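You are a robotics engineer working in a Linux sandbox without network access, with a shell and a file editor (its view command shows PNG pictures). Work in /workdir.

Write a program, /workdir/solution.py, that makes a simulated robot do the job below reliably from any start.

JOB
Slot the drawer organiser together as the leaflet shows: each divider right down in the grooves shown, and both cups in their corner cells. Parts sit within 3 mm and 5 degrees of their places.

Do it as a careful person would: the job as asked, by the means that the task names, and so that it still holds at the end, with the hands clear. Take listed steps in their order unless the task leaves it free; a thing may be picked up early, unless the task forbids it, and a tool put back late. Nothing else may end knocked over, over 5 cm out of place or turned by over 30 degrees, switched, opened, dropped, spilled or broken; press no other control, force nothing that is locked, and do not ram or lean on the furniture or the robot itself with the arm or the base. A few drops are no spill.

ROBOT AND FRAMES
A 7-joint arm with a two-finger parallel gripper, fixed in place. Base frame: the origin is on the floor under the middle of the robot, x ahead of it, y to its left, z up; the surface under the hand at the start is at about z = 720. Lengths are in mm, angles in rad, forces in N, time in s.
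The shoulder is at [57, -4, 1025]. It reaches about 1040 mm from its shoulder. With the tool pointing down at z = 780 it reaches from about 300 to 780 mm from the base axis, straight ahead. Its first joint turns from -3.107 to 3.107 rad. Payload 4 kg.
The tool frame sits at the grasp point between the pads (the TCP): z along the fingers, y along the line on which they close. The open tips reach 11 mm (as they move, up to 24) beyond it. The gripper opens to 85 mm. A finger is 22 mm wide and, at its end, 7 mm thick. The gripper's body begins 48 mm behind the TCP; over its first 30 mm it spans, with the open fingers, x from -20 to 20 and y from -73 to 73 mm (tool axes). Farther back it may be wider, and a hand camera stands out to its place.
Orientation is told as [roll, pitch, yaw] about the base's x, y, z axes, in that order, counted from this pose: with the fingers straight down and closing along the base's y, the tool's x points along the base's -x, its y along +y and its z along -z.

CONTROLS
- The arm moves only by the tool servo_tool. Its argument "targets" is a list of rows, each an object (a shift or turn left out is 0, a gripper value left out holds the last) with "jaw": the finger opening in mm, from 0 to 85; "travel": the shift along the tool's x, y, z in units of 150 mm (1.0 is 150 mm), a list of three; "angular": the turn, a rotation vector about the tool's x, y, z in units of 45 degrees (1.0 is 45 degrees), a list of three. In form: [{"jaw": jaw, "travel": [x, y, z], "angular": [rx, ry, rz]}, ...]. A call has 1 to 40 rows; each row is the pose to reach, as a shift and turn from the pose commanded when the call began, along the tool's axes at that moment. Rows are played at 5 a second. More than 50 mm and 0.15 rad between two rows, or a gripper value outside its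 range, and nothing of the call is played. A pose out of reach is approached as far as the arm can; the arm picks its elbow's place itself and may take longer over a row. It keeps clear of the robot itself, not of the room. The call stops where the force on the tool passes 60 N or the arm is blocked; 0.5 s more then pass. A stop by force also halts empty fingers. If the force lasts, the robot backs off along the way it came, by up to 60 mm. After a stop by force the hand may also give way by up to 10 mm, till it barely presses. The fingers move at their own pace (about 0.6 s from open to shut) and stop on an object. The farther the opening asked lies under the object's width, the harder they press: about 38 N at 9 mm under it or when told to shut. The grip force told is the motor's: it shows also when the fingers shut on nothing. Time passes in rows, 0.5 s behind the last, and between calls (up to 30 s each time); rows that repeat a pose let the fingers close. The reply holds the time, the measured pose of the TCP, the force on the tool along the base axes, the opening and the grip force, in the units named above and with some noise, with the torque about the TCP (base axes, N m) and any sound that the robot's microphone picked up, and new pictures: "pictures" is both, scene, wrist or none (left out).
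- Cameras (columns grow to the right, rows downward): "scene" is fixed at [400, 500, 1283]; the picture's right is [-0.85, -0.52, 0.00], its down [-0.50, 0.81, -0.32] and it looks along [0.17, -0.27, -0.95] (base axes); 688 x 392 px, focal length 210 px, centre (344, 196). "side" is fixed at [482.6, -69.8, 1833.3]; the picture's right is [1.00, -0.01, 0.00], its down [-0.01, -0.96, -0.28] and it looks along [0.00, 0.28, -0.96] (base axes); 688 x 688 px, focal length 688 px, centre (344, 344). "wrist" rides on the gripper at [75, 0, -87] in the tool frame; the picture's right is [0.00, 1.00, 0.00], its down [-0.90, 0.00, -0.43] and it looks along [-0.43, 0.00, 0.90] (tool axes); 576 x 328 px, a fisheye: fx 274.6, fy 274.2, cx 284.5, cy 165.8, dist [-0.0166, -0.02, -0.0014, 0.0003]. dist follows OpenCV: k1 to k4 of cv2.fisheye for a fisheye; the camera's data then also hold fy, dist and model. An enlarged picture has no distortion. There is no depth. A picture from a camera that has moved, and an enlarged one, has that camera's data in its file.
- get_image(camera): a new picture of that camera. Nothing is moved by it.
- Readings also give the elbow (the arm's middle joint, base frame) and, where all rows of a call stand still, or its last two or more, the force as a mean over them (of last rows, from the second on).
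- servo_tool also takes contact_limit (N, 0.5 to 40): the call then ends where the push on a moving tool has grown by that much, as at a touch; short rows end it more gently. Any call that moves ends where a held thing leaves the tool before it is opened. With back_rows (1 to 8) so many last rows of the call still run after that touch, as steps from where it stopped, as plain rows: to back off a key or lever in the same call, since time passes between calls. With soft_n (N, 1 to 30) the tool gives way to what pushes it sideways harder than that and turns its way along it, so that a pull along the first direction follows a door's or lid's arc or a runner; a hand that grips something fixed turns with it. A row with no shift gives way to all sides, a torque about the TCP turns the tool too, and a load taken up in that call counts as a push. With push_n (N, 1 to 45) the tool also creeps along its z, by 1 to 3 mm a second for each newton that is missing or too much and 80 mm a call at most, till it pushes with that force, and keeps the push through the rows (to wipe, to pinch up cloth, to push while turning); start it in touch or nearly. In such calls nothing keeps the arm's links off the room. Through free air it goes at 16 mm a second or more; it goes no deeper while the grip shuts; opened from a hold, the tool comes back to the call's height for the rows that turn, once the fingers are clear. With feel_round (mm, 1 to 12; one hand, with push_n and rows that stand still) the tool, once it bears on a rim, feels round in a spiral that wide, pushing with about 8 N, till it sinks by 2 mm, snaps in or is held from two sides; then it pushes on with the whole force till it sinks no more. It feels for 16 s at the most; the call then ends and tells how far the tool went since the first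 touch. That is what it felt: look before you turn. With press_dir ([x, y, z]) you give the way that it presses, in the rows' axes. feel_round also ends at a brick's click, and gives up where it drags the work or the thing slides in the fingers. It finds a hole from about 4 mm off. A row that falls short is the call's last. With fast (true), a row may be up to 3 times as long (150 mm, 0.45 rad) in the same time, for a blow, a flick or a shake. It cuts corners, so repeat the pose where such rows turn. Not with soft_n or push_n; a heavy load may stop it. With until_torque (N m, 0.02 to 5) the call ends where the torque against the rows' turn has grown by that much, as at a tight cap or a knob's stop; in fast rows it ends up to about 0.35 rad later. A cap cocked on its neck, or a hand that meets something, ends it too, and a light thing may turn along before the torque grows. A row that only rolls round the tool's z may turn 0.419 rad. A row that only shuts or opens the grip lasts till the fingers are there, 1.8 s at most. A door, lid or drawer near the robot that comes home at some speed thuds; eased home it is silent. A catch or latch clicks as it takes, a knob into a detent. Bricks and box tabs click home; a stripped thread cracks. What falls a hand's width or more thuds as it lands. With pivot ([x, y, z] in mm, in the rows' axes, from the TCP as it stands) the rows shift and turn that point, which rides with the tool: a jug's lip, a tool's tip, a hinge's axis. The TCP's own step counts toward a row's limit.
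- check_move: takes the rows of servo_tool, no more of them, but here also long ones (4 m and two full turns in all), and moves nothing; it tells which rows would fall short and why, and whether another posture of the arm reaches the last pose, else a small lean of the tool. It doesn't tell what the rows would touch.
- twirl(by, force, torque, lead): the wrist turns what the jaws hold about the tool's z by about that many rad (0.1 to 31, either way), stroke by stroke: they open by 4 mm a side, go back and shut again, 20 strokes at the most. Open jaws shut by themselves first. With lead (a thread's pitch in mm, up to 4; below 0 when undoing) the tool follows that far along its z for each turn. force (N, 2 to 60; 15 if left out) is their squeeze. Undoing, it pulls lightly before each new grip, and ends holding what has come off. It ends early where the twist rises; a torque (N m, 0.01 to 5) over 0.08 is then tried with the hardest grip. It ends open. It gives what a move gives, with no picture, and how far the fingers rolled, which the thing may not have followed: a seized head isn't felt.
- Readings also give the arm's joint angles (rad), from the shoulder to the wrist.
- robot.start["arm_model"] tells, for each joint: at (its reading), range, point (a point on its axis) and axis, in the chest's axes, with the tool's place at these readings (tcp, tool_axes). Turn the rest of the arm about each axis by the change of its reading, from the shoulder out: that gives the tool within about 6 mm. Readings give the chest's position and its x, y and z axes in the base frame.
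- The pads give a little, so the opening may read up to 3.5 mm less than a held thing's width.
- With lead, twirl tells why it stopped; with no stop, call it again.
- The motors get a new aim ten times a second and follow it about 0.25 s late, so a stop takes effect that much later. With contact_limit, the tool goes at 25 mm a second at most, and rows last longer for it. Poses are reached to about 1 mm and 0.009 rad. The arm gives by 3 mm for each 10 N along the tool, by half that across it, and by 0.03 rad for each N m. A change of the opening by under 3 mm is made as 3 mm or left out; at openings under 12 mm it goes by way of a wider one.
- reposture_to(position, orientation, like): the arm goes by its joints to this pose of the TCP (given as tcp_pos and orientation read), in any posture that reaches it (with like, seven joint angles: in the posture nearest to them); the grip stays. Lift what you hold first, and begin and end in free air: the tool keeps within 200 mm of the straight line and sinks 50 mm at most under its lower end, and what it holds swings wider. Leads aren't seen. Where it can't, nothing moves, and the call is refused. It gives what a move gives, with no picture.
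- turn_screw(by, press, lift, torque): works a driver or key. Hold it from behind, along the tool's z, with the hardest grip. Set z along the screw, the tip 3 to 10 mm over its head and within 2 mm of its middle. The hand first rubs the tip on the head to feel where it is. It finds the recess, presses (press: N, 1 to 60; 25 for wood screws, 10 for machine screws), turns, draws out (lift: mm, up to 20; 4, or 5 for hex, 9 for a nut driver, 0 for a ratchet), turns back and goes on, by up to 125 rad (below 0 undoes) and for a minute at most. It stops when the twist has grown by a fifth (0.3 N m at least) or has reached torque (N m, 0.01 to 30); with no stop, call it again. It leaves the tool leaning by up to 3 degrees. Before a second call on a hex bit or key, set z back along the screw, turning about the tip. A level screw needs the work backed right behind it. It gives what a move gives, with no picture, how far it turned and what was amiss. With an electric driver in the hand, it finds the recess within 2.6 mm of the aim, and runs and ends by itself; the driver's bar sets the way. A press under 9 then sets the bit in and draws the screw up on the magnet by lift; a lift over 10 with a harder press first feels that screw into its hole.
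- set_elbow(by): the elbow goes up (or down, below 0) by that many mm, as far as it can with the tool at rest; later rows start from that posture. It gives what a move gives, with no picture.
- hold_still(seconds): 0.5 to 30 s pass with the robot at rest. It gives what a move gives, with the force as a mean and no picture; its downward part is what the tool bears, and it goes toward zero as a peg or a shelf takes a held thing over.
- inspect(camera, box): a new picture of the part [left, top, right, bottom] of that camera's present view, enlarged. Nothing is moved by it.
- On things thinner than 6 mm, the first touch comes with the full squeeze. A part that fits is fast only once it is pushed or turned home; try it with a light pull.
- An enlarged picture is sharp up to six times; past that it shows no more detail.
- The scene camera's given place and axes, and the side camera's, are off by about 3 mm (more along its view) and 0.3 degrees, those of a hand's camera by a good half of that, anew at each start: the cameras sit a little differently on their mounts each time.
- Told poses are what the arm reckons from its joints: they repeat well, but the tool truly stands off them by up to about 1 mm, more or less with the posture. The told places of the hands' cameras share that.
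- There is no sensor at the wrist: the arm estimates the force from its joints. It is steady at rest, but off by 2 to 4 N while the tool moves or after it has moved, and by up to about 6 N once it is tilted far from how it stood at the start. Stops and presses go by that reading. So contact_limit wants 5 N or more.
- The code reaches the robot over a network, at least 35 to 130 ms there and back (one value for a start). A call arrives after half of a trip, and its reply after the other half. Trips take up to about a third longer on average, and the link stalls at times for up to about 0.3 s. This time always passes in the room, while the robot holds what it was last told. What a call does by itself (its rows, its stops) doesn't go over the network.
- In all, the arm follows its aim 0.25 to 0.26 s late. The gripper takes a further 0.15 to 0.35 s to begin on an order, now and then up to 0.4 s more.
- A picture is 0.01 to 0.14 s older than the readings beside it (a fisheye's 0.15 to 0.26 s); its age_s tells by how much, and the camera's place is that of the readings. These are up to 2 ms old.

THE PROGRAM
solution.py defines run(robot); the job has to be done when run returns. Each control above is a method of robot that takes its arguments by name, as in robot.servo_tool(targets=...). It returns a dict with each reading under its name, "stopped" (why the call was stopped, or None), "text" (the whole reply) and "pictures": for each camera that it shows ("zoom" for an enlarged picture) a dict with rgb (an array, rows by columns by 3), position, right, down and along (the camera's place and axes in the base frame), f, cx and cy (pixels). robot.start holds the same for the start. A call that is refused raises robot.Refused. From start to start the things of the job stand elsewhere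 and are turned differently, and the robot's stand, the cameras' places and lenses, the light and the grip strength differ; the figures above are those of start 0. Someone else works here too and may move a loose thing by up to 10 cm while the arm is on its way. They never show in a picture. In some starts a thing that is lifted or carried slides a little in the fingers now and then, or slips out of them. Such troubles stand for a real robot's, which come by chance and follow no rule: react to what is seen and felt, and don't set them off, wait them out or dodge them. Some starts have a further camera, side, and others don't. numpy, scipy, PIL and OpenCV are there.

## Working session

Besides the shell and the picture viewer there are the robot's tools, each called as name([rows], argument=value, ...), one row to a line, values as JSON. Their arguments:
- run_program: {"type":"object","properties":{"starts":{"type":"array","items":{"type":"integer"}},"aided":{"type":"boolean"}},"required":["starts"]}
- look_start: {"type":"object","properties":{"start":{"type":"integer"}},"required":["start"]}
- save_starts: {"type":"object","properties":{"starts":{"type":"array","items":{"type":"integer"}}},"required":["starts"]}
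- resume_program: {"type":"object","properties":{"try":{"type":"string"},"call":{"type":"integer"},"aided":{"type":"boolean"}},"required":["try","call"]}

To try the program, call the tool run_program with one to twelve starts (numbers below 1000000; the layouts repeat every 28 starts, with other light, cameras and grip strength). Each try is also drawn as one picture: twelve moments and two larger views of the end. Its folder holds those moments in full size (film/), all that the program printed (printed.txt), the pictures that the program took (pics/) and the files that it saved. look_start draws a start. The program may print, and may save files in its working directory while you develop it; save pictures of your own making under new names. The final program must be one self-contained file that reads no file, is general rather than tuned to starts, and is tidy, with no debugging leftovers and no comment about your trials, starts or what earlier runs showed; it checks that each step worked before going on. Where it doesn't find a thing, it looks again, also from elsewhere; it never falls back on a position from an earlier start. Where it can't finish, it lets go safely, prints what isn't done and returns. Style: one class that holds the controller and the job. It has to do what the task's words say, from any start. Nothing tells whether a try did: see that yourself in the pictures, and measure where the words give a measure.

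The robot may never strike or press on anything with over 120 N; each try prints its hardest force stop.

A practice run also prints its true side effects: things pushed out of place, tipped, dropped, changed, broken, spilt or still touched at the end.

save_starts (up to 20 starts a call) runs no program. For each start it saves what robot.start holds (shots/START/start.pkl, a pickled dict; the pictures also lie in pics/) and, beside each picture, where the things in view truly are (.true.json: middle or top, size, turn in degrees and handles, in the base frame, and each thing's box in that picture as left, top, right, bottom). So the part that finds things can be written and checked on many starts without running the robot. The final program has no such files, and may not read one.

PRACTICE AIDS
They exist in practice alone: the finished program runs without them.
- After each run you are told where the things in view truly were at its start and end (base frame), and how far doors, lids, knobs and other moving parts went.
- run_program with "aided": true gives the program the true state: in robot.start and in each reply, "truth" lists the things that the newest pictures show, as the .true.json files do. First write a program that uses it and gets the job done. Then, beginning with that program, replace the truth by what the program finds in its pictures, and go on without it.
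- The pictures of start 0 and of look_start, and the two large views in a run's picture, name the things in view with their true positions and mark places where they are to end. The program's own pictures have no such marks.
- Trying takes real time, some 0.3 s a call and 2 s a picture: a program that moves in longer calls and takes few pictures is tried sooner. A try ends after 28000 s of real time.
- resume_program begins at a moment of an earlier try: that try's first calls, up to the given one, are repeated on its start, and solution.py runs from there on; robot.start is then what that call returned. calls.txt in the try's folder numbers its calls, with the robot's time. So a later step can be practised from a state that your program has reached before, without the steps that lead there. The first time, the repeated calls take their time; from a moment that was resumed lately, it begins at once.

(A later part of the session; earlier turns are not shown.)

run_program(starts=[200,211], aided=true)

```text
start 200: the program ran to its end; ended at 160 s after 79 calls; force stops 0; side effects: none; picture: runs/028_start200/film.png
truly, at the start (base frame, mm): long divider middle [439.0, 241.0, 752.0], turned -45.0 degrees; cross divider middle [373.0, 497.0, 752.0], turned -45.0 degrees; square cup middle [349.0, 632.0, 759.0], turned 180.0 degrees; long divider middle [629.0, 431.0, 752.0], turned -45.0 degrees; cross divider middle [695.0, 175.0, 752.0], turned -45.0 degrees; square cup middle [860.0, 126.0, 759.0], turned -123.0 degrees; short divider middle [378.0, 576.0, 752.0], turned -45.0 degrees; short divider middle [297.0, 495.0, 752.0], turned -45.0 degrees; short divider middle [774.0, 180.0, 752.0], turned -45.0 degrees; short divider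 middle [693.0, 99.0, 752.0], turned -45.0 degrees; short divider middle [732.0, 60.0, 752.0], turned -45.0 degrees; orange t-shirt middle [901.0, -85.0, 764.0], its own corners (two of the hem, then the upper outer ends) [[840.0, -157.0, 723.0], [895.0, -65.0, 722.0], [935.0, -233.0, 732.0], [810.0, -92.0, 721.0]], the middle of its top edge [1001.0, -30.0, 725.0], 12% lying open
truly, at the end (base frame, mm): long divider middle [512.0, 313.0, 757.0], turned -45.0 degrees; cross divider middle [373.0, 497.0, 752.0], turned -45.0 degrees; square cup middle [349.0, 632.0, 759.0], turned 180.0 degrees; long divider middle [559.0, 359.0, 757.0], turned -45.0 degrees; cross divider middle [570.0, 301.0, 757.0], turned -45.0 degrees; square cup middle [860.0, 126.0, 759.0], turned -123.0 degrees; short divider middle [378.0, 576.0, 752.0], turned -45.0 degrees; short divider middle [297.0, 495.0, 752.0], turned -45.0 degrees; short divider middle [774.0, 180.0, 752.0], turned -45.0 degrees; short divider middle [693.0, 99.0, 752.0], turned -45.0 degrees; short divider middle [732.0, 60.0, 752.0], turned -45.0 degrees; bamboo drawer tray middle [535.0, 336.0, 754.0], turned -45.0 degrees; organiser kit board middle [534.0, 336.0, 732.0], turned -45.0 degrees; organiser leaflet middle [719.0, 594.0, 853.0], turned -58.0 degrees
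Stopped: dev: enough.
Not done: the cross part at 112, 0 mm in the tray.
tilts []
placed 3 views 25 real 124

start 211: the program ran to its end; ended at 161 s after 79 calls; force stops 0; side effects: none; picture: runs/028_start211/film.png
truly, at the start (base frame, mm): long divider middle [475.0, 206.0, 752.0], turned -45.0 degrees; cross divider middle [408.0, 462.0, 752.0], turned -45.0 degrees; square cup middle [353.0, 607.0, 759.0], turned -132.0 degrees; long divider middle [664.0, 395.0, 752.0], turned -45.0 degrees; cross divider middle [730.0, 139.0, 752.0], turned -45.0 degrees; square cup middle [934.0, 78.0, 754.0], turned 173.0 degrees; short divider middle [414.0, 541.0, 752.0], turned -45.0 degrees; short divider middle [332.0, 460.0, 752.0], turned -45.0 degrees; short divider middle [810.0, 145.0, 752.0], turned -45.0 degrees; short divider middle [728.0, 63.0, 752.0], turned -45.0 degrees; short divider middle [767.0, 25.0, 752.0], turned -45.0 degrees; bamboo drawer tray middle [569.0, 300.0, 754.0], turned -45.0 degrees; organiser kit board middle [569.0, 300.0, 732.0], turned -45.0 degrees
truly, at the end (base frame, mm): long divider middle [547.0, 277.0, 757.0], turned -45.0 degrees; cross divider middle [408.0, 462.0, 752.0], turned -45.0 degrees; square cup middle [353.0, 607.0, 759.0], turned -132.0 degrees; long divider middle [594.0, 324.0, 757.0], turned -45.0 degrees; cross divider middle [606.0, 266.0, 757.0], turned -45.0 degrees; square cup middle [935.0, 78.0, 754.0], turned 173.0 degrees; short divider middle [414.0, 541.0, 752.0], turned -45.0 degrees; short divider middle [333.0, 460.0, 752.0], turned -45.0 degrees; short divider middle [810.0, 145.0, 752.0], turned -45.0 degrees; short divider middle [728.0, 63.0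, 752.0], turned -45.0 degrees; short divider middle [767.0, 25.0, 752.0], turned -45.0 degrees; bamboo drawer tray middle [570.0, 300.0, 754.0], turned -45.0 degrees; organiser kit board middle [569.0, 300.0, 732.0], turned -45.0 degrees; organiser leaflet middle [837.0, 482.0, 853.0], turned -60.0 degrees
Stopped: dev: enough.
Not done: the cross part at 112, 0 mm in the tray.
tilts [('squar', 13)]
placed 3 views 25 real 117
```

```bash
cd /workdir && diff <(head -n $(wc -l < dev/main.py) solution.py) dev/main.py && echo same; grep -n "^DROPS\|^UPTO" dev/hooks.py; sed -n 40,50p runs/027_start211/calls.txt | cut -c1-120; ls runs | tail -3; sed -n '/    def on_its_head/,/    def take(self/p;/    def draws/,/    def take_out_neighbour/p' dev/main.py
```

```text
same
6:DROPS = ()
7:UPTO = 3
40 91.3 s servo_tool
41 92.9 s servo_tool
42 94.7 s servo_tool
43 96.7 s servo_tool
44 97.8 s servo_tool
45 103.2 s servo_tool
46 106.4 s servo_tool
47 106.5 s get_image
48 111.0 s servo_tool
49 111.1 s get_image
50 115.6 s servo_tool
027_start215
028_start200
028_start211
    def on_its_head(part):
        return part.kind in ('long', 'cross') and part.T[2, 2] < -0.97

    def pick(self, step):
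        """Takes a part for the step: one that has fallen, else the handiest.  Makes room where none can be had."""
        loose, seat = self.loose(step[0]), self.seat(step)
        loose = [part for part in loose if part.fallen or self.on_tray(part)] or loose
        plans = [(part, self.plan_grasp(part, step)) for part in loose]
        plans = [(part, grasp) for part, grasp in plans if grasp and grasp.turns_left < 4 - self.on_its_head(part)]
        if plans:
            self.take(step, *min(plans, key=lambda plan: (
                plan[1].turns_left, norm(plan[0].T[:3, 3] - seat[:3, 3]) + 1000 * plan[1].T[2, 2])))
        elif self.drag(loose[0], step) or self.take_out_neighbour(loose[0]):
            self.forget(loose[0])
        else:
            raise RuntimeError(f'there is no way to grip a {step[0]}')

    def take(self, step, part, grasp):
    def draws(self, part, step):
        """Shifts, with their costs, that bring a part to where it can be gripped, or tip it over off its head."""
        start, found = part.T, []
        if self.on_its_head(part):
            return [(shift @ start[:3, 3] / 3000, shift) for shift in (30 * start[:3, 1], -30 * start[:3, 1])
                    if not len(self.contacts(part, self.pose(*0.3 * shift + [0, 0, 8]) @ start, -1))]
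        for length, angle in product((12, 25, 40, 60), np.arange(8) * np.pi / 4):
            shift = (self.tray.T @ self.pose(rz=angle))[:3, 0] * length
            on_the_way = (self.pose(*shift * share + [0, 0, 1.5]) @ start for share in (0.3, 0.6, 1.1))
            if not any(len(self.contacts(part, T, -1)) for T in on_the_way):
                part.T = self.pose(*shift) @ start
                grasp = self.plan_grasp(part, step)
                found += [(grasp.cost + abs(length - 25) / 25, shift)] if grasp else []
        part.T = start
        return found

    def drag(self, part, step):
        """Draws a part along under the shut fingertips.  False if that would not help."""
        middle, choices = self.middle(part), []
        top = middle[:3, 3] + [0, 0, (np.divide(self.SIZE[part.kind], 2 * np.abs(middle[2, :3]) + 1e-9)).min()]
        for (cost, shift), turn in product(self.draws(part, step), np.arange(4) * QUARTER):
            T = self.touching(top, turn)
            if min(self.clearance(T, 0, part), self.clearance(self.pose(*shift) @ T, 0, part)) > 2:
                choices.append((cost + self.effort(T), T, shift))
        cost, T, shift = min(choices, key=lambda choice: choice[0], default=(np.inf, None, None))
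        if cost == np.inf:
            return False
        if self.travel(self.told(self.raised(T, 15)), jaw=0) and not self.feel(self.told(self.raised(T, -8)), 8):
            self.play(self.line(self.aim, self.pose(*shift) @ self.aim, 4), push_n=10)
            part.T = self.pose(*shift) @ part.T
            self.lift()
        return True

    def take_out_neighbour(self, part):
```

```bash
cd /workdir; cp dev/main.py dev/main_v9.py; wc dev/main.py; sed -n 1,400p dev/main.py
```

```text
 1482  9610 80896 dev/main.py
"""Slots the drawer organiser together: long, cross and short dividers, then the cups.

Things are found by matching box models of the kit to the edges in the hand camera's pictures.
Poses are 4 x 4 matrices in mm.  A thing's frame sits in the middle of its top, x along its length.
"""
from itertools import product
from types import SimpleNamespace as Record

import cv2
import numpy as np
from scipy.ndimage import gaussian_filter1d
from scipy.spatial.transform import Rotation

QUARTER = np.pi / 2
inv = np.linalg.inv
norm = np.linalg.norm


class Organiser:
    SIZE = {'board': (780, 286, 12), 'tray': (360, 208, 45), 'long': (345, 10, 40), 'cross': (192, 8, 40),
            'short': (60, 6, 40), 'cup': (52, 52, 54)}
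    GROOVES = ((-115, 3.45), (-60, 3.45), (-5, 3.45), (50.2, 4.7), (112.1, 4.7))   # place, half width
    RAIL = 33.0                              # the long dividers' distance from the tray's middle
    BOARD_TINT = (-0.015, -0.21)             # log red / green and log blue / green in white light
    FLOOR, BOARD_TOP, BENCH = -40, -45, -57  # heights from the tray's rim
    LEVELS = (BENCH, BOARD_TOP, FLOOR, -20, 0)      # what a part may lie on; -20 is a notch's bottom
    RIM = 777                                # about where the rim is in the base frame

    # The leaflet's steps in the tray's frame (x towards the wide grooves): kind, x, y, turn.
    PLAN = (('long', 0, -33, 0), ('long', 0, 33, 0),
            ('cross', 50.2, 0, QUARTER), ('cross', 112.1, 0, QUARTER),
            ('short', -115, 66.2, QUARTER), ('short', -60, 66.2, QUARTER), ('short', -5, 66.2, QUARTER),
            ('short', -60, 0, QUARTER), ('short', -115, -66.2, QUARTER),
            ('cup', 143.1, 66, 0), ('cup', 143.1, -66, 0))
    # The kit board's holders: the first places to look for a divider.
    HOLDERS = (('long', 0, 134, 0), ('long', 0, -134, 0),
               ('cross', -228, 0, QUARTER), ('cross', 228, 0, QUARTER),
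               ('short', -280, 60, QUARTER), ('short', -280, -54.5, QUARTER), ('short', 280, 60, QUARTER),
               ('short', 280, -54.5, QUARTER), ('short', 335, -54.5, QUARTER))
    # Going in, how far a part's second end trails the first, and how far the part sways to find its grooves.
    ENTRY = {'long': (14, 2), 'cross': (12, 1.7), 'short': (9, 1.4), 'cup': (7, 1.4)}
    # Where the jaws can span a part lengthwise (the larger dividers by their notches): middle, width, play.
    SPAN = {'long': (81.15, 52.5, 2.5), 'cross': (0, 54.5, 4.5), 'short': (0, 60, 7), 'cup': (0, 52, 10)}

    SHOULDER = np.array([60.0, 0.0, 1025.0])
    HAND_LENGTH, ARM_LENGTH = 309.5, 722.0   # wrist centre to TCP; usable shoulder to wrist centre
    DOWN = np.diag([-1.0, 1.0, -1.0, 1.0])
    VIEW_SIGMA = (0.3, 0.3, 0.3, 0.001, 0.001, 0.001)

    def __init__(self, robot):
        self.robot = robot
        self.note(robot.start)
        self.aim = self.tool
        self.models = {kind: self.build_model(kind) for kind in self.SIZE}
        self.random = np.random.default_rng(0)
        self.mount_error = np.eye(4)
        self.mounts = []
        self.cast = np.zeros(2)
        self.tray = self.board = None
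        self.parts = []
        self.missed = None                   # where a part has gone missing, in the tray's frame
        self.just_found = None               # a part that several views have shown a moment ago
        self.balked = []                     # poses that the arm failed to reach
        self.held = self.grasp = None
        self.hold = np.eye(4)                # the held part's pose in the tool's frame
        self.first_hold = np.eye(4)          # the same, as it was picked
        self.drift = np.eye(4)               # takes the arm's told poses to where the last view shows them

    # ------------------------------------------------------------------ geometry

    @staticmethod
    def pose(x=0.0, y=0.0, z=0.0, rx=0.0, ry=0.0, rz=0.0):
        T = np.eye(4)
        T[:3, :3] = Rotation.from_rotvec([rx, ry, rz]).as_matrix()
        T[:3, 3] = x, y, z
        return T

    @staticmethod
    def poses(twists):
        T = np.tile(np.eye(4), (len(twists), 1, 1))
        T[:, :3, :3] = Rotation.from_rotvec(twists[:, 3:]).as_matrix()
        T[:, :3, 3] = twists[:, :3]
        return T

    @staticmethod
    def twist(T):
        return np.r_[T[:3, 3], Rotation.from_matrix(T[:3, :3]).as_rotvec()]

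    def alike(self, A, B, shift, turn):
        change = self.twist(inv(A) @ B)
        return norm(change[:3]) < shift and norm(change[3:]) < turn

    @staticmethod
    def carry(T, points):
        """The points moved by a pose, or by each of a stack of poses."""
        return points @ np.swapaxes(T[..., :3, :3], -1, -2) + T[..., None, :3, 3]

    @staticmethod
    def inside(boxes, points, margin=0.0):
        p = points[:, None]
        return ((p > boxes[:, :, 0] - margin) & (p < boxes[:, :, 1] + margin)).all(2).any(1)

    @staticmethod
    def distance(boxes, points):
        p = points[:, None]
        return norm(np.maximum(np.maximum(boxes[:, :, 0] - p, p - boxes[:, :, 1]), 0), axis=2).min(initial=99)

    @staticmethod
    def corners(boxes):
        return np.reshape(boxes, (-1, 3, 2))[:, range(3), list(np.ndindex(2, 2, 2))].reshape(-1, 3)

    @staticmethod
    def between(half, gaps):
        """The stretches of -half .. half that the gaps (middle, half width) leave."""
        ends = [-half] + [mid + side * width for mid, width in gaps for side in (-1, 1)] + [half]
        return list(zip(ends[::2], ends[1::2]))

    def block(self, kind):
        length, width, height = self.SIZE[kind]
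        return [(-length / 2, length / 2), (-width / 2, width / 2), (-height, 0)]

    def boxes(self, kind):
        x, y, z = self.block(kind)
        if kind == 'board':
            boxes = [[x, y, z]]
            for side in (-1, 1):
                boxes += [[(side * 181, side * 193), (-73, 73), (0, 8)],
                          [(-126, 126), (side * 105, side * 112), (0, 8)]]
            for (part, u, v, turn), side, end in product(self.HOLDERS, (-1, 1), (-1, 1)):
                place, half, thickness = {'long': (150, 12, 3), 'cross': (70, 12, 6), 'short': (0, 15, 6)}[part]
                along = end * place + np.array([-half, half])
                across = side * (self.SIZE[part][1] / 2 + 0.8 + np.array([0, thickness]))
                boxes += [[u + across, v + along, (0, 12)] if turn else [u + along, v + across, (0, 12)]]
        elif kind == 'tray':
            rails = [(-self.RAIL, 5.55), (self.RAIL, 5.55)]
            boxes = [[x, y, (z[0], self.FLOOR)]]
            for side in (-1, 1):
                boxes += [[x, (side * 96.7, side * y[1]), z], [(side * 172.8, side * x[1]), y, z]]
                boxes += [[rib, (side * 94, side * 97), z] for rib in self.between(173, self.GROOVES)]
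                boxes += [[(side * 170.1, side * 173), rib, z] for rib in self.between(97, rails)]
        elif kind == 'long':
            boxes = [[stretch, y, z] for stretch in self.between(x[1], self.GROOVES)]
            boxes += [[(mid - w, mid + w), (-2.65, 2.65), z] for mid, w in self.GROOVES[:3]]
            boxes += [[(mid - w, mid + w), y, (z[0], z[0] / 2)] for mid, w in self.GROOVES[3:]]
        elif kind == 'cross':
            boxes = [[leg, y, z] for leg in self.between(x[1], [(-self.RAIL, 5.75), (self.RAIL, 5.75)])]
            boxes += [[x, y, (z[0] / 2, 0)]]
        elif kind == 'cup':
            boxes = [[x, y, (z[0], z[0] + 3)]]
            for wall in ((x[0], x[0] + 3), (x[1] - 3, x[1])):
                boxes += [[x, wall, z], [wall, y, z]]
        else:
            boxes = [[x, y, z]]
        return np.unique(np.sort(np.array(boxes, float), axis=2), axis=0)

    def edges(self, boxes, spacing, bevel=0.13):
        """Points on the convex edges of a union of boxes, with each edge's direction and two face normals."""
        axes = np.eye(3)
        rows = []
        for box in boxes:
            for a in range(3):
                b, c = (a + 1) % 3, (a + 2) % 3
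                length = box[a, 1] - box[a, 0]
                count = int(np.ceil(spacing(length)))
                for share in (np.arange(count) + 0.5) / count:
                    for i, j in np.ndindex(2, 2):
                        point = axes[a] * (box[a, 0] + share * length) + axes[b] * box[b, i] + axes[c] * box[c, j]
                        rows.append((point, axes[a], axes[b] * (2 * i - 1), axes[c] * (2 * j - 1)))
        point, way, n1, n2 = np.array(rows).transpose(1, 0, 2)
        filled = sum(self.inside(boxes, point + 0.05 * (i * n1 + j * n2) + 0.013 * way).astype(int)
                     for i in (-1, 1) for j in (-1, 1))
        keep = filled == 1
        return Record(point=(point - bevel * (n1 + n2))[keep], way=way[keep], n1=n1[keep], n2=n2[keep])

    def build_model(self, kind):
        boxes, block = self.boxes(kind), np.array([self.block(kind)], float)
        outline = self.edges(block, lambda length: length ** 0.5 / 1.5)
        if kind in ('cup', 'tray'):
            rim = (outline.point[:, 2] > -1) & (outline.way[:, 2] == 0)
            wall = 3 if kind == 'cup' else 10
            up = np.tile([0.0, 0.0, 1.0], (rim.sum(), 1))
            inner = outline.point[rim] - (wall - 0.26) * (outline.n1 + outline.n2 - [0, 0, 1])[rim]
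            for name, more in (('point', inner), ('way', outline.way[rim]), ('n1', up), ('n2', up)):
                setattr(outline, name, np.r_[getattr(outline, name), more])
        core = block[0, :, 0] + np.random.default_rng(1).uniform(0.12, 0.88, (24, 3)) * self.SIZE[kind]
        if kind == 'cup':
            core = inner + 1.5 * (inner / np.abs(inner).max(1, keepdims=True))
        edges = self.edges(boxes, lambda length: length / 2.5, 0.13 if kind in ('cup', 'tray') else 0.04)
        return Record(boxes=boxes, edges=edges, outline=outline, core=core)

    def centred(self, kind, T):
        """The pose of a part whose middle stands at T."""
        return T @ self.pose(z=self.SIZE[kind][2] / 2)

    def middle(self, part):
        return part.T @ self.pose(z=-self.SIZE[part.kind][2] / 2)

    def lies(self, kind):
        """The ways a part can lie on a level top: quarter turns from upright, the turn, and its middle's height."""
        turns = [(0, 0, 0), (1, QUARTER, 0), (1, -QUARTER, 0), (0 if kind == 'short' else 2, np.pi, 0)]
        turns += [(1, 0, QUARTER), (1, 0, -QUARTER)] * (kind == 'cup')
        turns = [(rank, self.pose(rx=rx, ry=ry)) for rank, rx, ry in turns]
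        return [(rank, turn, np.abs(turn[2, :3]) @ self.SIZE[kind] / 2) for rank, turn in turns]

    def things(self, but):
        return [self.board, self.tray] + [part for part in self.parts if part is not but]

    def contacts(self, part, T, margin):
        """The places where the part, if it stood at T, would be within margin of the bench or another thing."""
        model = self.models[part.kind]
        own = self.carry(T, model.edges.point)
        found = [own[own[:, 2] < self.RIM + self.BENCH + margin]]
        for thing in self.things(part):
            other = self.models[thing.kind]
            theirs = self.carry(thing.T, other.edges.point)
            found += [own[self.inside(other.boxes, self.carry(inv(thing.T), own), margin)],
                      theirs[self.inside(model.boxes, self.carry(inv(T), theirs), margin)]]
        return np.concatenate(found)

    def footing(self, part, T, margin, points):
        """How far the points lie inside the area between the part's contacts, as seen from above."""
        support = self.contacts(part, T, margin)[:, :2].astype(np.float32)
        if len(support) < 3:
            return -np.inf
        return min(cv2.pointPolygonTest(cv2.convexHull(support), (x, y), True) for x, y, _ in points)

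    def at_rest(self, part):
        """True if the part could lie as it seems to: borne by other things, and going through none."""
        return (not len(self.contacts(part, part.T, -2.5))
                and self.footing(part, part.T, 4, [self.middle(part)[:3, 3]]) > -6)

    def overlaps(self, part):
        """True if the part would take up the room of a known one."""
        core = self.carry(part.T, self.models[part.kind].core)
        return any(self.inside(self.models[other.kind].boxes, self.carry(inv(other.T), core), 0.5).mean() > 0.3
                   for other in self.parts)

    @staticmethod
    def tip_length(gap):
        return 24 - (gap / 2 - 5) ** 2 / 108

    def hand_boxes(self, gap):
        half, tip = gap / 2, self.tip_length(gap)
        finger = [((-11, 11), (half, half + 7), (tip - 38, tip)),
                  ((-7.5, 7.5), (half + 7, half + 14), (tip - 38, tip - 6)),
                  ((-20, 20), (half + 1, half + 17), (tip - 62, tip - 38.5)),
                  ((-15, 15), (half + 17, half + 33), (tip - 62, tip - 44)),
                  ((-20, 20), (half + 20, min(half + 48, 73)), (-78, tip - 56))]
        boxes = [(x, (side * y[0], side * y[1]), z) for x, y, z in finger for side in (-1, 1)]
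        boxes += [((-20, 20), (-73, 73), (-85, -50)), ((-58, 43), (-45, 45), (-260, -82)),
                  ((43, 98), (-45, 45), (-170, -80))]
        return np.sort(np.array(boxes, float), axis=2)

    # ------------------------------------------------------------------ arm

    def note(self, reply):
        self.reply = reply
        self.tool = self.DOWN.copy()
        self.tool[:3, :3] = Rotation.from_euler('xyz', reply['orientation']).as_matrix() @ self.DOWN[:3, :3]
        self.tool[:3, 3] = reply['tcp_pos']
        self.gap = reply['finger_gap']

    def play(self, path, jaw=None, **options):
        """Runs the tool through the poses, one a row.  False if it was stopped."""
        for first in range(0, len(path), 24):
            rows = []
            for T in path[first:first + 24]:
                step = self.twist(inv(self.aim) @ T)
                rows.append({'travel': list(step[:3] / 150), 'angular': list(step[3:] / (np.pi / 4))})
                if jaw is not None:
                    rows[-1]['jaw'] = float(jaw)
            self.note(self.robot.servo_tool(targets=rows, pictures='none', **options))
            self.aim = self.tool if self.reply['stopped'] else T
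            if self.reply['stopped']:
                return False
        return True

    def bearing(self, T):
        x, y = T[:2, 3] - self.SHOULDER[:2]
        return np.arctan2(y, x)

    @staticmethod
    def heading(T):
        """The tool's turn about the vertical, whatever its lean."""
        return np.arctan2(-T[0, 1] - T[1, 0], T[1, 1] - T[0, 0])

    def wrist_angle(self, T):
        """About what the last joint reads at that pose."""
        return (self.heading(T) - self.bearing(T)) % (2 * np.pi) - np.pi

    def stretch(self, T):
        return norm(T[:3, 3] - self.HAND_LENGTH * T[:3, 2] - self.SHOULDER)

    def within_reach(self, T):
        """The pose, drawn towards the robot as far as it would straighten the elbow."""
        arm = (T[:3, 3] - self.HAND_LENGTH * T[:3, 2] - self.SHOULDER)[:2]
        return self.pose(*(-arm / norm(arm) * max(self.stretch(T) - self.ARM_LENGTH - 6, 0))) @ T

    def line(self, start, goal, step):
        """Poses from start to goal, easing in and out, turning the way that the last joint allows."""
        turn = (self.heading(goal) - self.heading(start) + np.pi) % (2 * np.pi) - np.pi
        last_joint = self.reply['joint angles'][6] + turn - self.bearing(goal) + self.bearing(start)
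        turn += 2 * np.pi * round((self.wrist_angle(goal) - last_joint) / (2 * np.pi)) * (abs(turn) > 0.3)
        first, last = (self.twist(T @ self.DOWN @ self.pose(rz=-self.heading(T))) for T in (start, goal))  # place, lean
        change = last - first
        count = int(np.ceil(1.5 * max(norm(change[:3]) / step, (abs(turn) + norm(change[3:])) / 0.14, 0.1)))
        shares = np.arange(1, count + 1) / count
        return [self.pose(*first + share * change) @ self.pose(rz=self.heading(start) + share * turn) @ self.DOWN
                for share in shares ** 2 * (3 - 2 * shares)]

    def move(self, *goals, jaw=None, step=45):
        """Through free air by way of the goals.  False if it did not get there."""
        self.aim = self.tool
        path = []
        for goal in goals:
            path += self.line(path[-1] if path else self.aim, goal, step)
        if not self.play([self.within_reach(T) for T in path + [goals[-1]]], jaw):
            return False
        return self.alike(self.aim, self.tool, 10, 0.1)

    def feel(self, goal, force):
        """Slowly towards the goal, ending at a touch.  True if it got there."""
        return self.play(self.line(self.aim, goal, 6), contact_limit=force)

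    def grip(self, jaw):
        self.play([self.aim] * 3, jaw)

    def raised(self, T, height):
        return self.pose(z=height) @ T

    def lowest(self, T):
        """The height of the lowest point of the hand and its load, with the tool at that pose."""
        points = self.corners(self.hand_boxes(self.gap))
        if self.held:
            points = np.r_[points, self.carry(self.hold, self.corners(self.block(self.held.kind)))]
        return self.carry(T, points)[:, 2].min()

    def twisted(self):
        """True in a posture that leaves some joint too little room for the job."""
        _, shoulder, upper_arm, _, forearm, wrist, _ = self.reply['joint angles']
        return min(shoulder, wrist) < 0 or max(abs(upper_arm), abs(forearm)) > QUARTER

    def unwind(self, bearing):
        """High up and near the robot, takes the posture that suits the job."""
        def high(angle, turn):
            return self.pose(rz=angle) @ self.pose(480, 0, 1090, rz=turn) @ self.DOWN

        goal = high(bearing, np.pi)
        if self.twisted():
            self.move(high(self.bearing(self.tool), self.heading(self.tool) - self.bearing(self.tool)))
        if self.twisted():
            try:
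                self.note(self.robot.reposture_to(position=list(goal[:3, 3]), orientation=[0, 0, self.heading(goal)],
                                                  like=[bearing, 0.3, 0, 1.4, 0, 1.4, 0]))
            except self.robot.Refused:
                pass
        self.move(goal)

    def travel(self, goal, jaw=None):
        """Up, across above the kit, and down to the goal.  False if it was stopped."""
        start = self.tool
        if norm(goal[:2, 3] - start[:2, 3]) < 12 and norm(self.twist(inv(start) @ goal)[3:]) < 0.2:
            return self.move(goal, jaw=jaw, step=20)
        level = self.RIM + 32 + (0.08 * self.SIZE[self.held.kind][0] if self.held else 0)
        rise, drop = (max(level - self.lowest(T), 0) for T in (start, goal))
        dip = level - 8 - min(self.lowest(T) for T in self.line(self.raised(start, rise), self.raised(goal, drop), 45))
        rise, drop = rise + max(dip, 0), drop + max(dip, 0)
        if rise > 1 and not self.move(self.raised(start, rise), step=25):
            return False
        if self.twisted() and goal[2, 2] < -0.8:
            self.unwind(self.bearing(goal))
        goals = [self.raised(goal, drop), goal] if drop > 1 else [goal]
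        if self.move(*goals, jaw=jaw, step=30 if self.held else 45):
            return True
        if not self.reply['stopped'] or 'blocked' in self.reply['stopped']:
            self.balked.append(goal)
            self.move(self.raised(self.tool, max(level + 40 - self.lowest(self.tool), 0)), step=25)
            self.unwind(self.bearing(goal))
        return False

    def told(self, T):
        """The pose to ask of the arm for the tool to stand at T as the views show things."""
        return inv(self.drift) @ T

    # ------------------------------------------------------------------ pictures

    def make_view(self, picture):
        told = np.eye(4)
        told[:3] = np.stack([picture[key] for key in ('right', 'down', 'along', 'position')], axis=1)
        told[:3, :3] = Rotation.from_matrix(told[:3, :3]).as_matrix()
        rgb = np.asarray(picture['rgb'], np.float32)
        light = np.log(cv2.GaussianBlur(rgb, (0, 0), 0.8) + 4)
        height, width = rgb.shape[:2]
        view = Record(told=told, T=told, lens=picture, sharp=cv2.GaussianBlur(rgb, (0, 0), 0.6),
                      tint=light[..., ::2] - light[..., 1:2], usable=np.zeros((height, width), np.uint8))
        view.usable[3:-3, 3:-3] = 1
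        gx, gy = (cv2.Sobel(np.log(view.sharp + 20), cv2.CV_32F, *order) / 8 for order in ((1, 0), (0, 1)))
        xx, yy, xy = (gx * gx).sum(2), (gy * gy).sum(2), (gx * gy).sum(2)
        view.field = np.dstack([xx - yy, 2 * xy]) / (xx + yy + 0.035 ** 2)[..., None]
        return view
```

```bash
cd /workdir; cat dev/hooks.py; cat dev/mk.sh; ls runs | tail -20; ls
```

```text
# ---- dev hooks ----
import pickle, time, traceback
np.set_printoptions(suppress=True, linewidth=200, precision=2)
DROPS = ()
UPTO = 3
LOG = open('log.txt', 'w')
def log(*a): print(*a, file=LOG, flush=True)
def say(*a): print(*a); log(*a)
def hfmt(h):
    if h[0, 0] < 0: h = h @ Organiser.pose(rz=np.pi)
    return fmt(Organiser.twist(h @ Organiser.pose(rx=np.pi)))
def fmt(t): return '[%.1f %.1f %.1f | %.1f %.1f %.2f]' % (*t[:3], *np.degrees(t[3:]))
class Counter:
    def __init__(s, r): s.r = r; s.n = 0; s.start = r.start; s.Refused = r.Refused; s.truth = None
    def __getattr__(s, k):
        f = getattr(s.r, k)
        def g(**kw):
            s.n += 1; r = f(**kw); s.truth = r.get('truth'); return r
        return g
class Dev(Organiser):
    n = 0
    def rel(self, T): return fmt(self.twist(inv(self.tray.T) @ T)) if self.tray else fmt(self.twist(T))
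    def look(self, box=None):
        v = super().look(box); self.last_truth = self.robot.truth; self.n += 1; v.n = self.n
        pickle.dump(dict(pic=v.lens, tool=self.tool, gap=self.gap, mount=self.mount_error, mounts=self.mounts, cast=self.cast, tray=self.tray, parts=self.parts,
                         held=self.held, hold=self.hold, joints=self.reply['joint angles'], box=box, call=self.robot.n, truth=self.robot.truth, drift=self.drift), open('v%03d.pkl' % self.n, 'wb'))
        return v
    def observe(self):
        v = super().observe()
        log('  view', v.n, 'call', self.robot.n, 'tool', self.rel(v.tool @ self.DOWN), 'trayq %.2f/%d' % (self.tray.quality, self.tray.seen), 'drift', fmt(self.twist(inv(v.tool) @ self.drift @ v.tool)))
        return v
    def play(self, path, jaw=None, **o):
        ok = super().play(path, jaw, **o); r = self.reply
        e = self.twist(inv(path[-1]) @ self.tool)
        if not ok or o or norm(e[:3]) > 1.5 or norm(e[3:]) > 0.02:
            log('    play', self.robot.n, len(path), o, 'stop:', r['stopped'] and r['stopped'][:40], 'F', r['wrist_force'], 'gap', r['finger_gap'], 'err', fmt(e), 'q', np.round(r['joint angles'], 1) if not o else '')
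        if r['stopped'] and not o: say('STOP', self.robot.n, r['stopped'])
        if 'sound' in r['text'] or 'heard' in r['text']: say('SOUND', self.robot.n, [l for l in r['text'].split('\n') if 'sound' in l or 'heard' in l])
        return ok
    def refine(self, part, views, sigma, shifts=(0,)):
        ok = super().refine(part, views, sigma, shifts)
        if len(views) <= 2: log('    refine', part.kind, ok, 'q %.2f/%d col %.2f' % (part.quality, part.seen, self.colour_share(part, views)), self.rel(part.T), hfmt(inv(self.drift @ self.tool) @ part.T) if part is self.held else '')
        return ok
    def sight_held(self):
        old = self.hold; ok = super().sight_held(); log('    hold', ok, 'change', fmt(self.twist(inv(old) @ self.hold)), 'now', hfmt(self.hold))
        if not ok: say('SLID', self.n, self.held.kind, self.last)
        return ok
    def fit_held(self, view):
        s = super().fit_held(view); log('    fit_held %d q %.2f shift %.1f' % (self.n, self.held.quality, s)); self.last = '%.2f %.1f' % (self.held.quality, s); return s
    def at_home(self, part, step, views):
        ok = super().at_home(part, step, views); log('    at_home', ok, 'q %.2f col %.2f' % (part.quality, self.colour_share(part, views)), self.heights(part, self.seat(step)))
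        if not ok and len(views) > 1: say('nothome', step[:3], self.n, 'q %.2f' % part.quality)
        return ok
    last = None
    def unwind(self, b):
        if self.tray: say('UNWIND', self.robot.n, np.round(self.reply['joint angles'], 1))
        super().unwind(b)
    def pick(self, step):
        log('pick', step, 'call', self.robot.n); super().pick(step); log('  picked', bool(self.held), self.gap, hfmt(self.hold))
        if not self.held: say('NOPICK', step[:3], self.n)
    def regrip(self, step):
        log('REGRIP', step[:3], 'call', self.robot.n, hfmt(self.hold)); super().regrip(step); log('  regripped', hfmt(self.hold))
    def push_home(self, seat):
        ok = super().push_home(seat)
        if self.held: log('    home', ok, self.heights(Record(kind=self.held.kind, T=self.drift @ self.tool @ self.hold), seat), 'seat', self.rel(seat))
        return ok
    def forget(self, part): (log if part is self.held else say)('FORGET', part.kind, self.lie(part), 'view', self.n, 'call', self.robot.n); super().forget(part)
    fails = 0
    def insert(self, step, wary):
        log('insert', step, 'call', self.robot.n); ok = super().insert(step, wary)
        if not ok and self.held and self.gap > 2: say('NOINSERT', step[:3], 'view', self.n, 'call', self.robot.n); self.fails += 1
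        if self.fails > 9: raise RuntimeError('dev: too many')
        return ok
    def set_down(self, step):
        part = self.held; super().set_down(step); say('setdown', part.kind, self.lie(part), 'call', self.robot.n)
    def lie(self, part):
        M = inv(self.tray.T) @ self.middle(part); return '(%.0f %.0f %.0f up %.2f %.2f %.2f)' % (*M[:3, 3], *M[2, :3])
    def plan_grasp(self, part, step):
        t = time.time(); g = super().plan_grasp(part, step)
        if not g or g.turns_left or g.cost > 8: log('    plan', part.kind, self.lie(part), g and 'cost %.1f left %d w %.0f tilt %.0f' % (g.cost, g.turns_left, g.width, np.degrees(np.arccos(-(part.T @ g.T)[2, 2]))), '%.0fs' % (time.time() - t))
        return g
    drops = ()
    def move(self, *goals, jaw=None, step=45):
        if self.held and step == 30 and self.step in self.drops:
            self.drops.remove(self.step); path = []
            for goal in goals: path += self.line(path[-1] if path else self.tool, goal, step)
            k = max(1, int(len(path) * self.dice.uniform(0.05, 0.8))); self.aim = self.tool
            rows = [self.twist(inv(self.aim) @ self.within_reach(T)) for T in path[:k + 2][:40]]
            rows = [dict(travel=list(t[:3] / 150), angular=list(t[3:] / (np.pi / 4))) for t in rows]
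            rows[min(max(k - 2, 0), len(rows) - 1)]['jaw'] = self.grasp.width + 5
            self.note(self.robot.servo_tool(targets=rows, pictures='none')); self.aim = self.tool
            self.grip(0); self.reply['stopped'] = 'left'; say('DROP', self.step[:3], 'call', self.robot.n)
            return False
        return super().move(*goals, jaw=jaw, step=step)
    t0 = time.time(); upto = UPTO
    def carry_out(self, step):
        if self.PLAN.index(step) >= self.upto: raise RuntimeError('dev: enough')
        self.step = step; super().carry_out(step)
    def holding(self):
        if time.time() - self.t0 > 2400: self.t0 += 1e5; raise RuntimeError('dev: time')
        return super().holding()
    def seek(self, kind, views, near, fallen=False, **k):
        t = time.time(); p = super().seek(kind, views, near, fallen, **k)
        (say if fallen else log)('seek', kind, 'v%d' % self.n, p and '%s q %.2f' % (self.lie(p), p.quality), '%.0fs' % (time.time() - t)); return p
    def find_opening(self, cup, views):
        T = cup.T; super().find_opening(cup, views)
        if len(views) == 1: (log if self.alike(T, cup.T, 1, 0.1) else say)('    opening', self.lie(cup), cup.signs, 'view', self.n)
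    def drag(self, part, step):
        was = self.lie(part); ok = super().drag(part, step); say('drag', ok, was, '->', self.lie(part), 'call', self.robot.n); return ok
    def take_out_neighbour(self, part): say('NEIGHBOUR call', self.robot.n); return super().take_out_neighbour(part)
    def follow_tray(self, view):
        T = self.tray.T; super().follow_tray(view); say('FOLLOW', self.n, fmt(self.twist(inv(T) @ self.tray.T)), round(self.tray.quality, 2))
    def press(self, step): h = super().press(step); say('PRESS', step[:3], h); return h
    def check(self, part, step):
        super().check(part, step); log('  seated', bool(part.step), self.heights(part, self.seat(step)))
        if not part.step: say('NOTSEATED', step[:3], self.n)
    def survey(self):
        super().survey(); log('tray', self.twist(self.tray.T), round(self.tray.quality, 2), 'mount', self.twist(self.mount_error) * [1, 1, 1, 1e3, 1e3, 1e3], 'cast', self.cast)
        log(' '.join('%s%.2f' % (p.kind[0], p.quality) for p in self.parts), len(self.parts))
def print(*a, _p=print, **k):
    if not (UPTO < 11 and str(a[0]).startswith('Not done: the ') and str(a[0])[14:16] in ('sh', 'cu')[UPTO > 4:]): _p(*a, **k)
def run(robot):
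    o = Dev(Counter(robot)); t = time.time()
    o.dice = np.random.default_rng(int(np.asarray(robot.start['pictures']['wrist']['rgb']).sum()))
    o.drops = [o.PLAN[o.dice.integers(a, b)] for a, b in DROPS]
    try: o.work()
    except Exception: say(*traceback.format_exc().strip().split('\n')[-1:]); log(traceback.format_exc())
    say('tilts', [(t['name'][:5], t['tilt']) for t in o.last_truth or [] if t.get('tilt', 0) > 2 and ('divider' in t['name'] or 'cup' in t['name'])])
    say('placed', sum(bool(p.step) for p in o.parts), 'views', o.n, 'real', round(time.time() - t))
#!/bin/sh
cd /workdir && cat dev/main.py dev/${1:-hooks}.py > solution.py && python -m py_compile solution.py && echo built
026_start198
026_start199
026_start200
026_start201
026_start202
026_start203
026_start204
026_start205
027_start206
027_start207
027_start208
027_start209
027_start210
027_start211
027_start212
027_start213
027_start214
027_start215
028_start200
028_start211
__pycache__
dev
lay.py
lay.txt
pics
runs
shots
solution.py
start0
v
```

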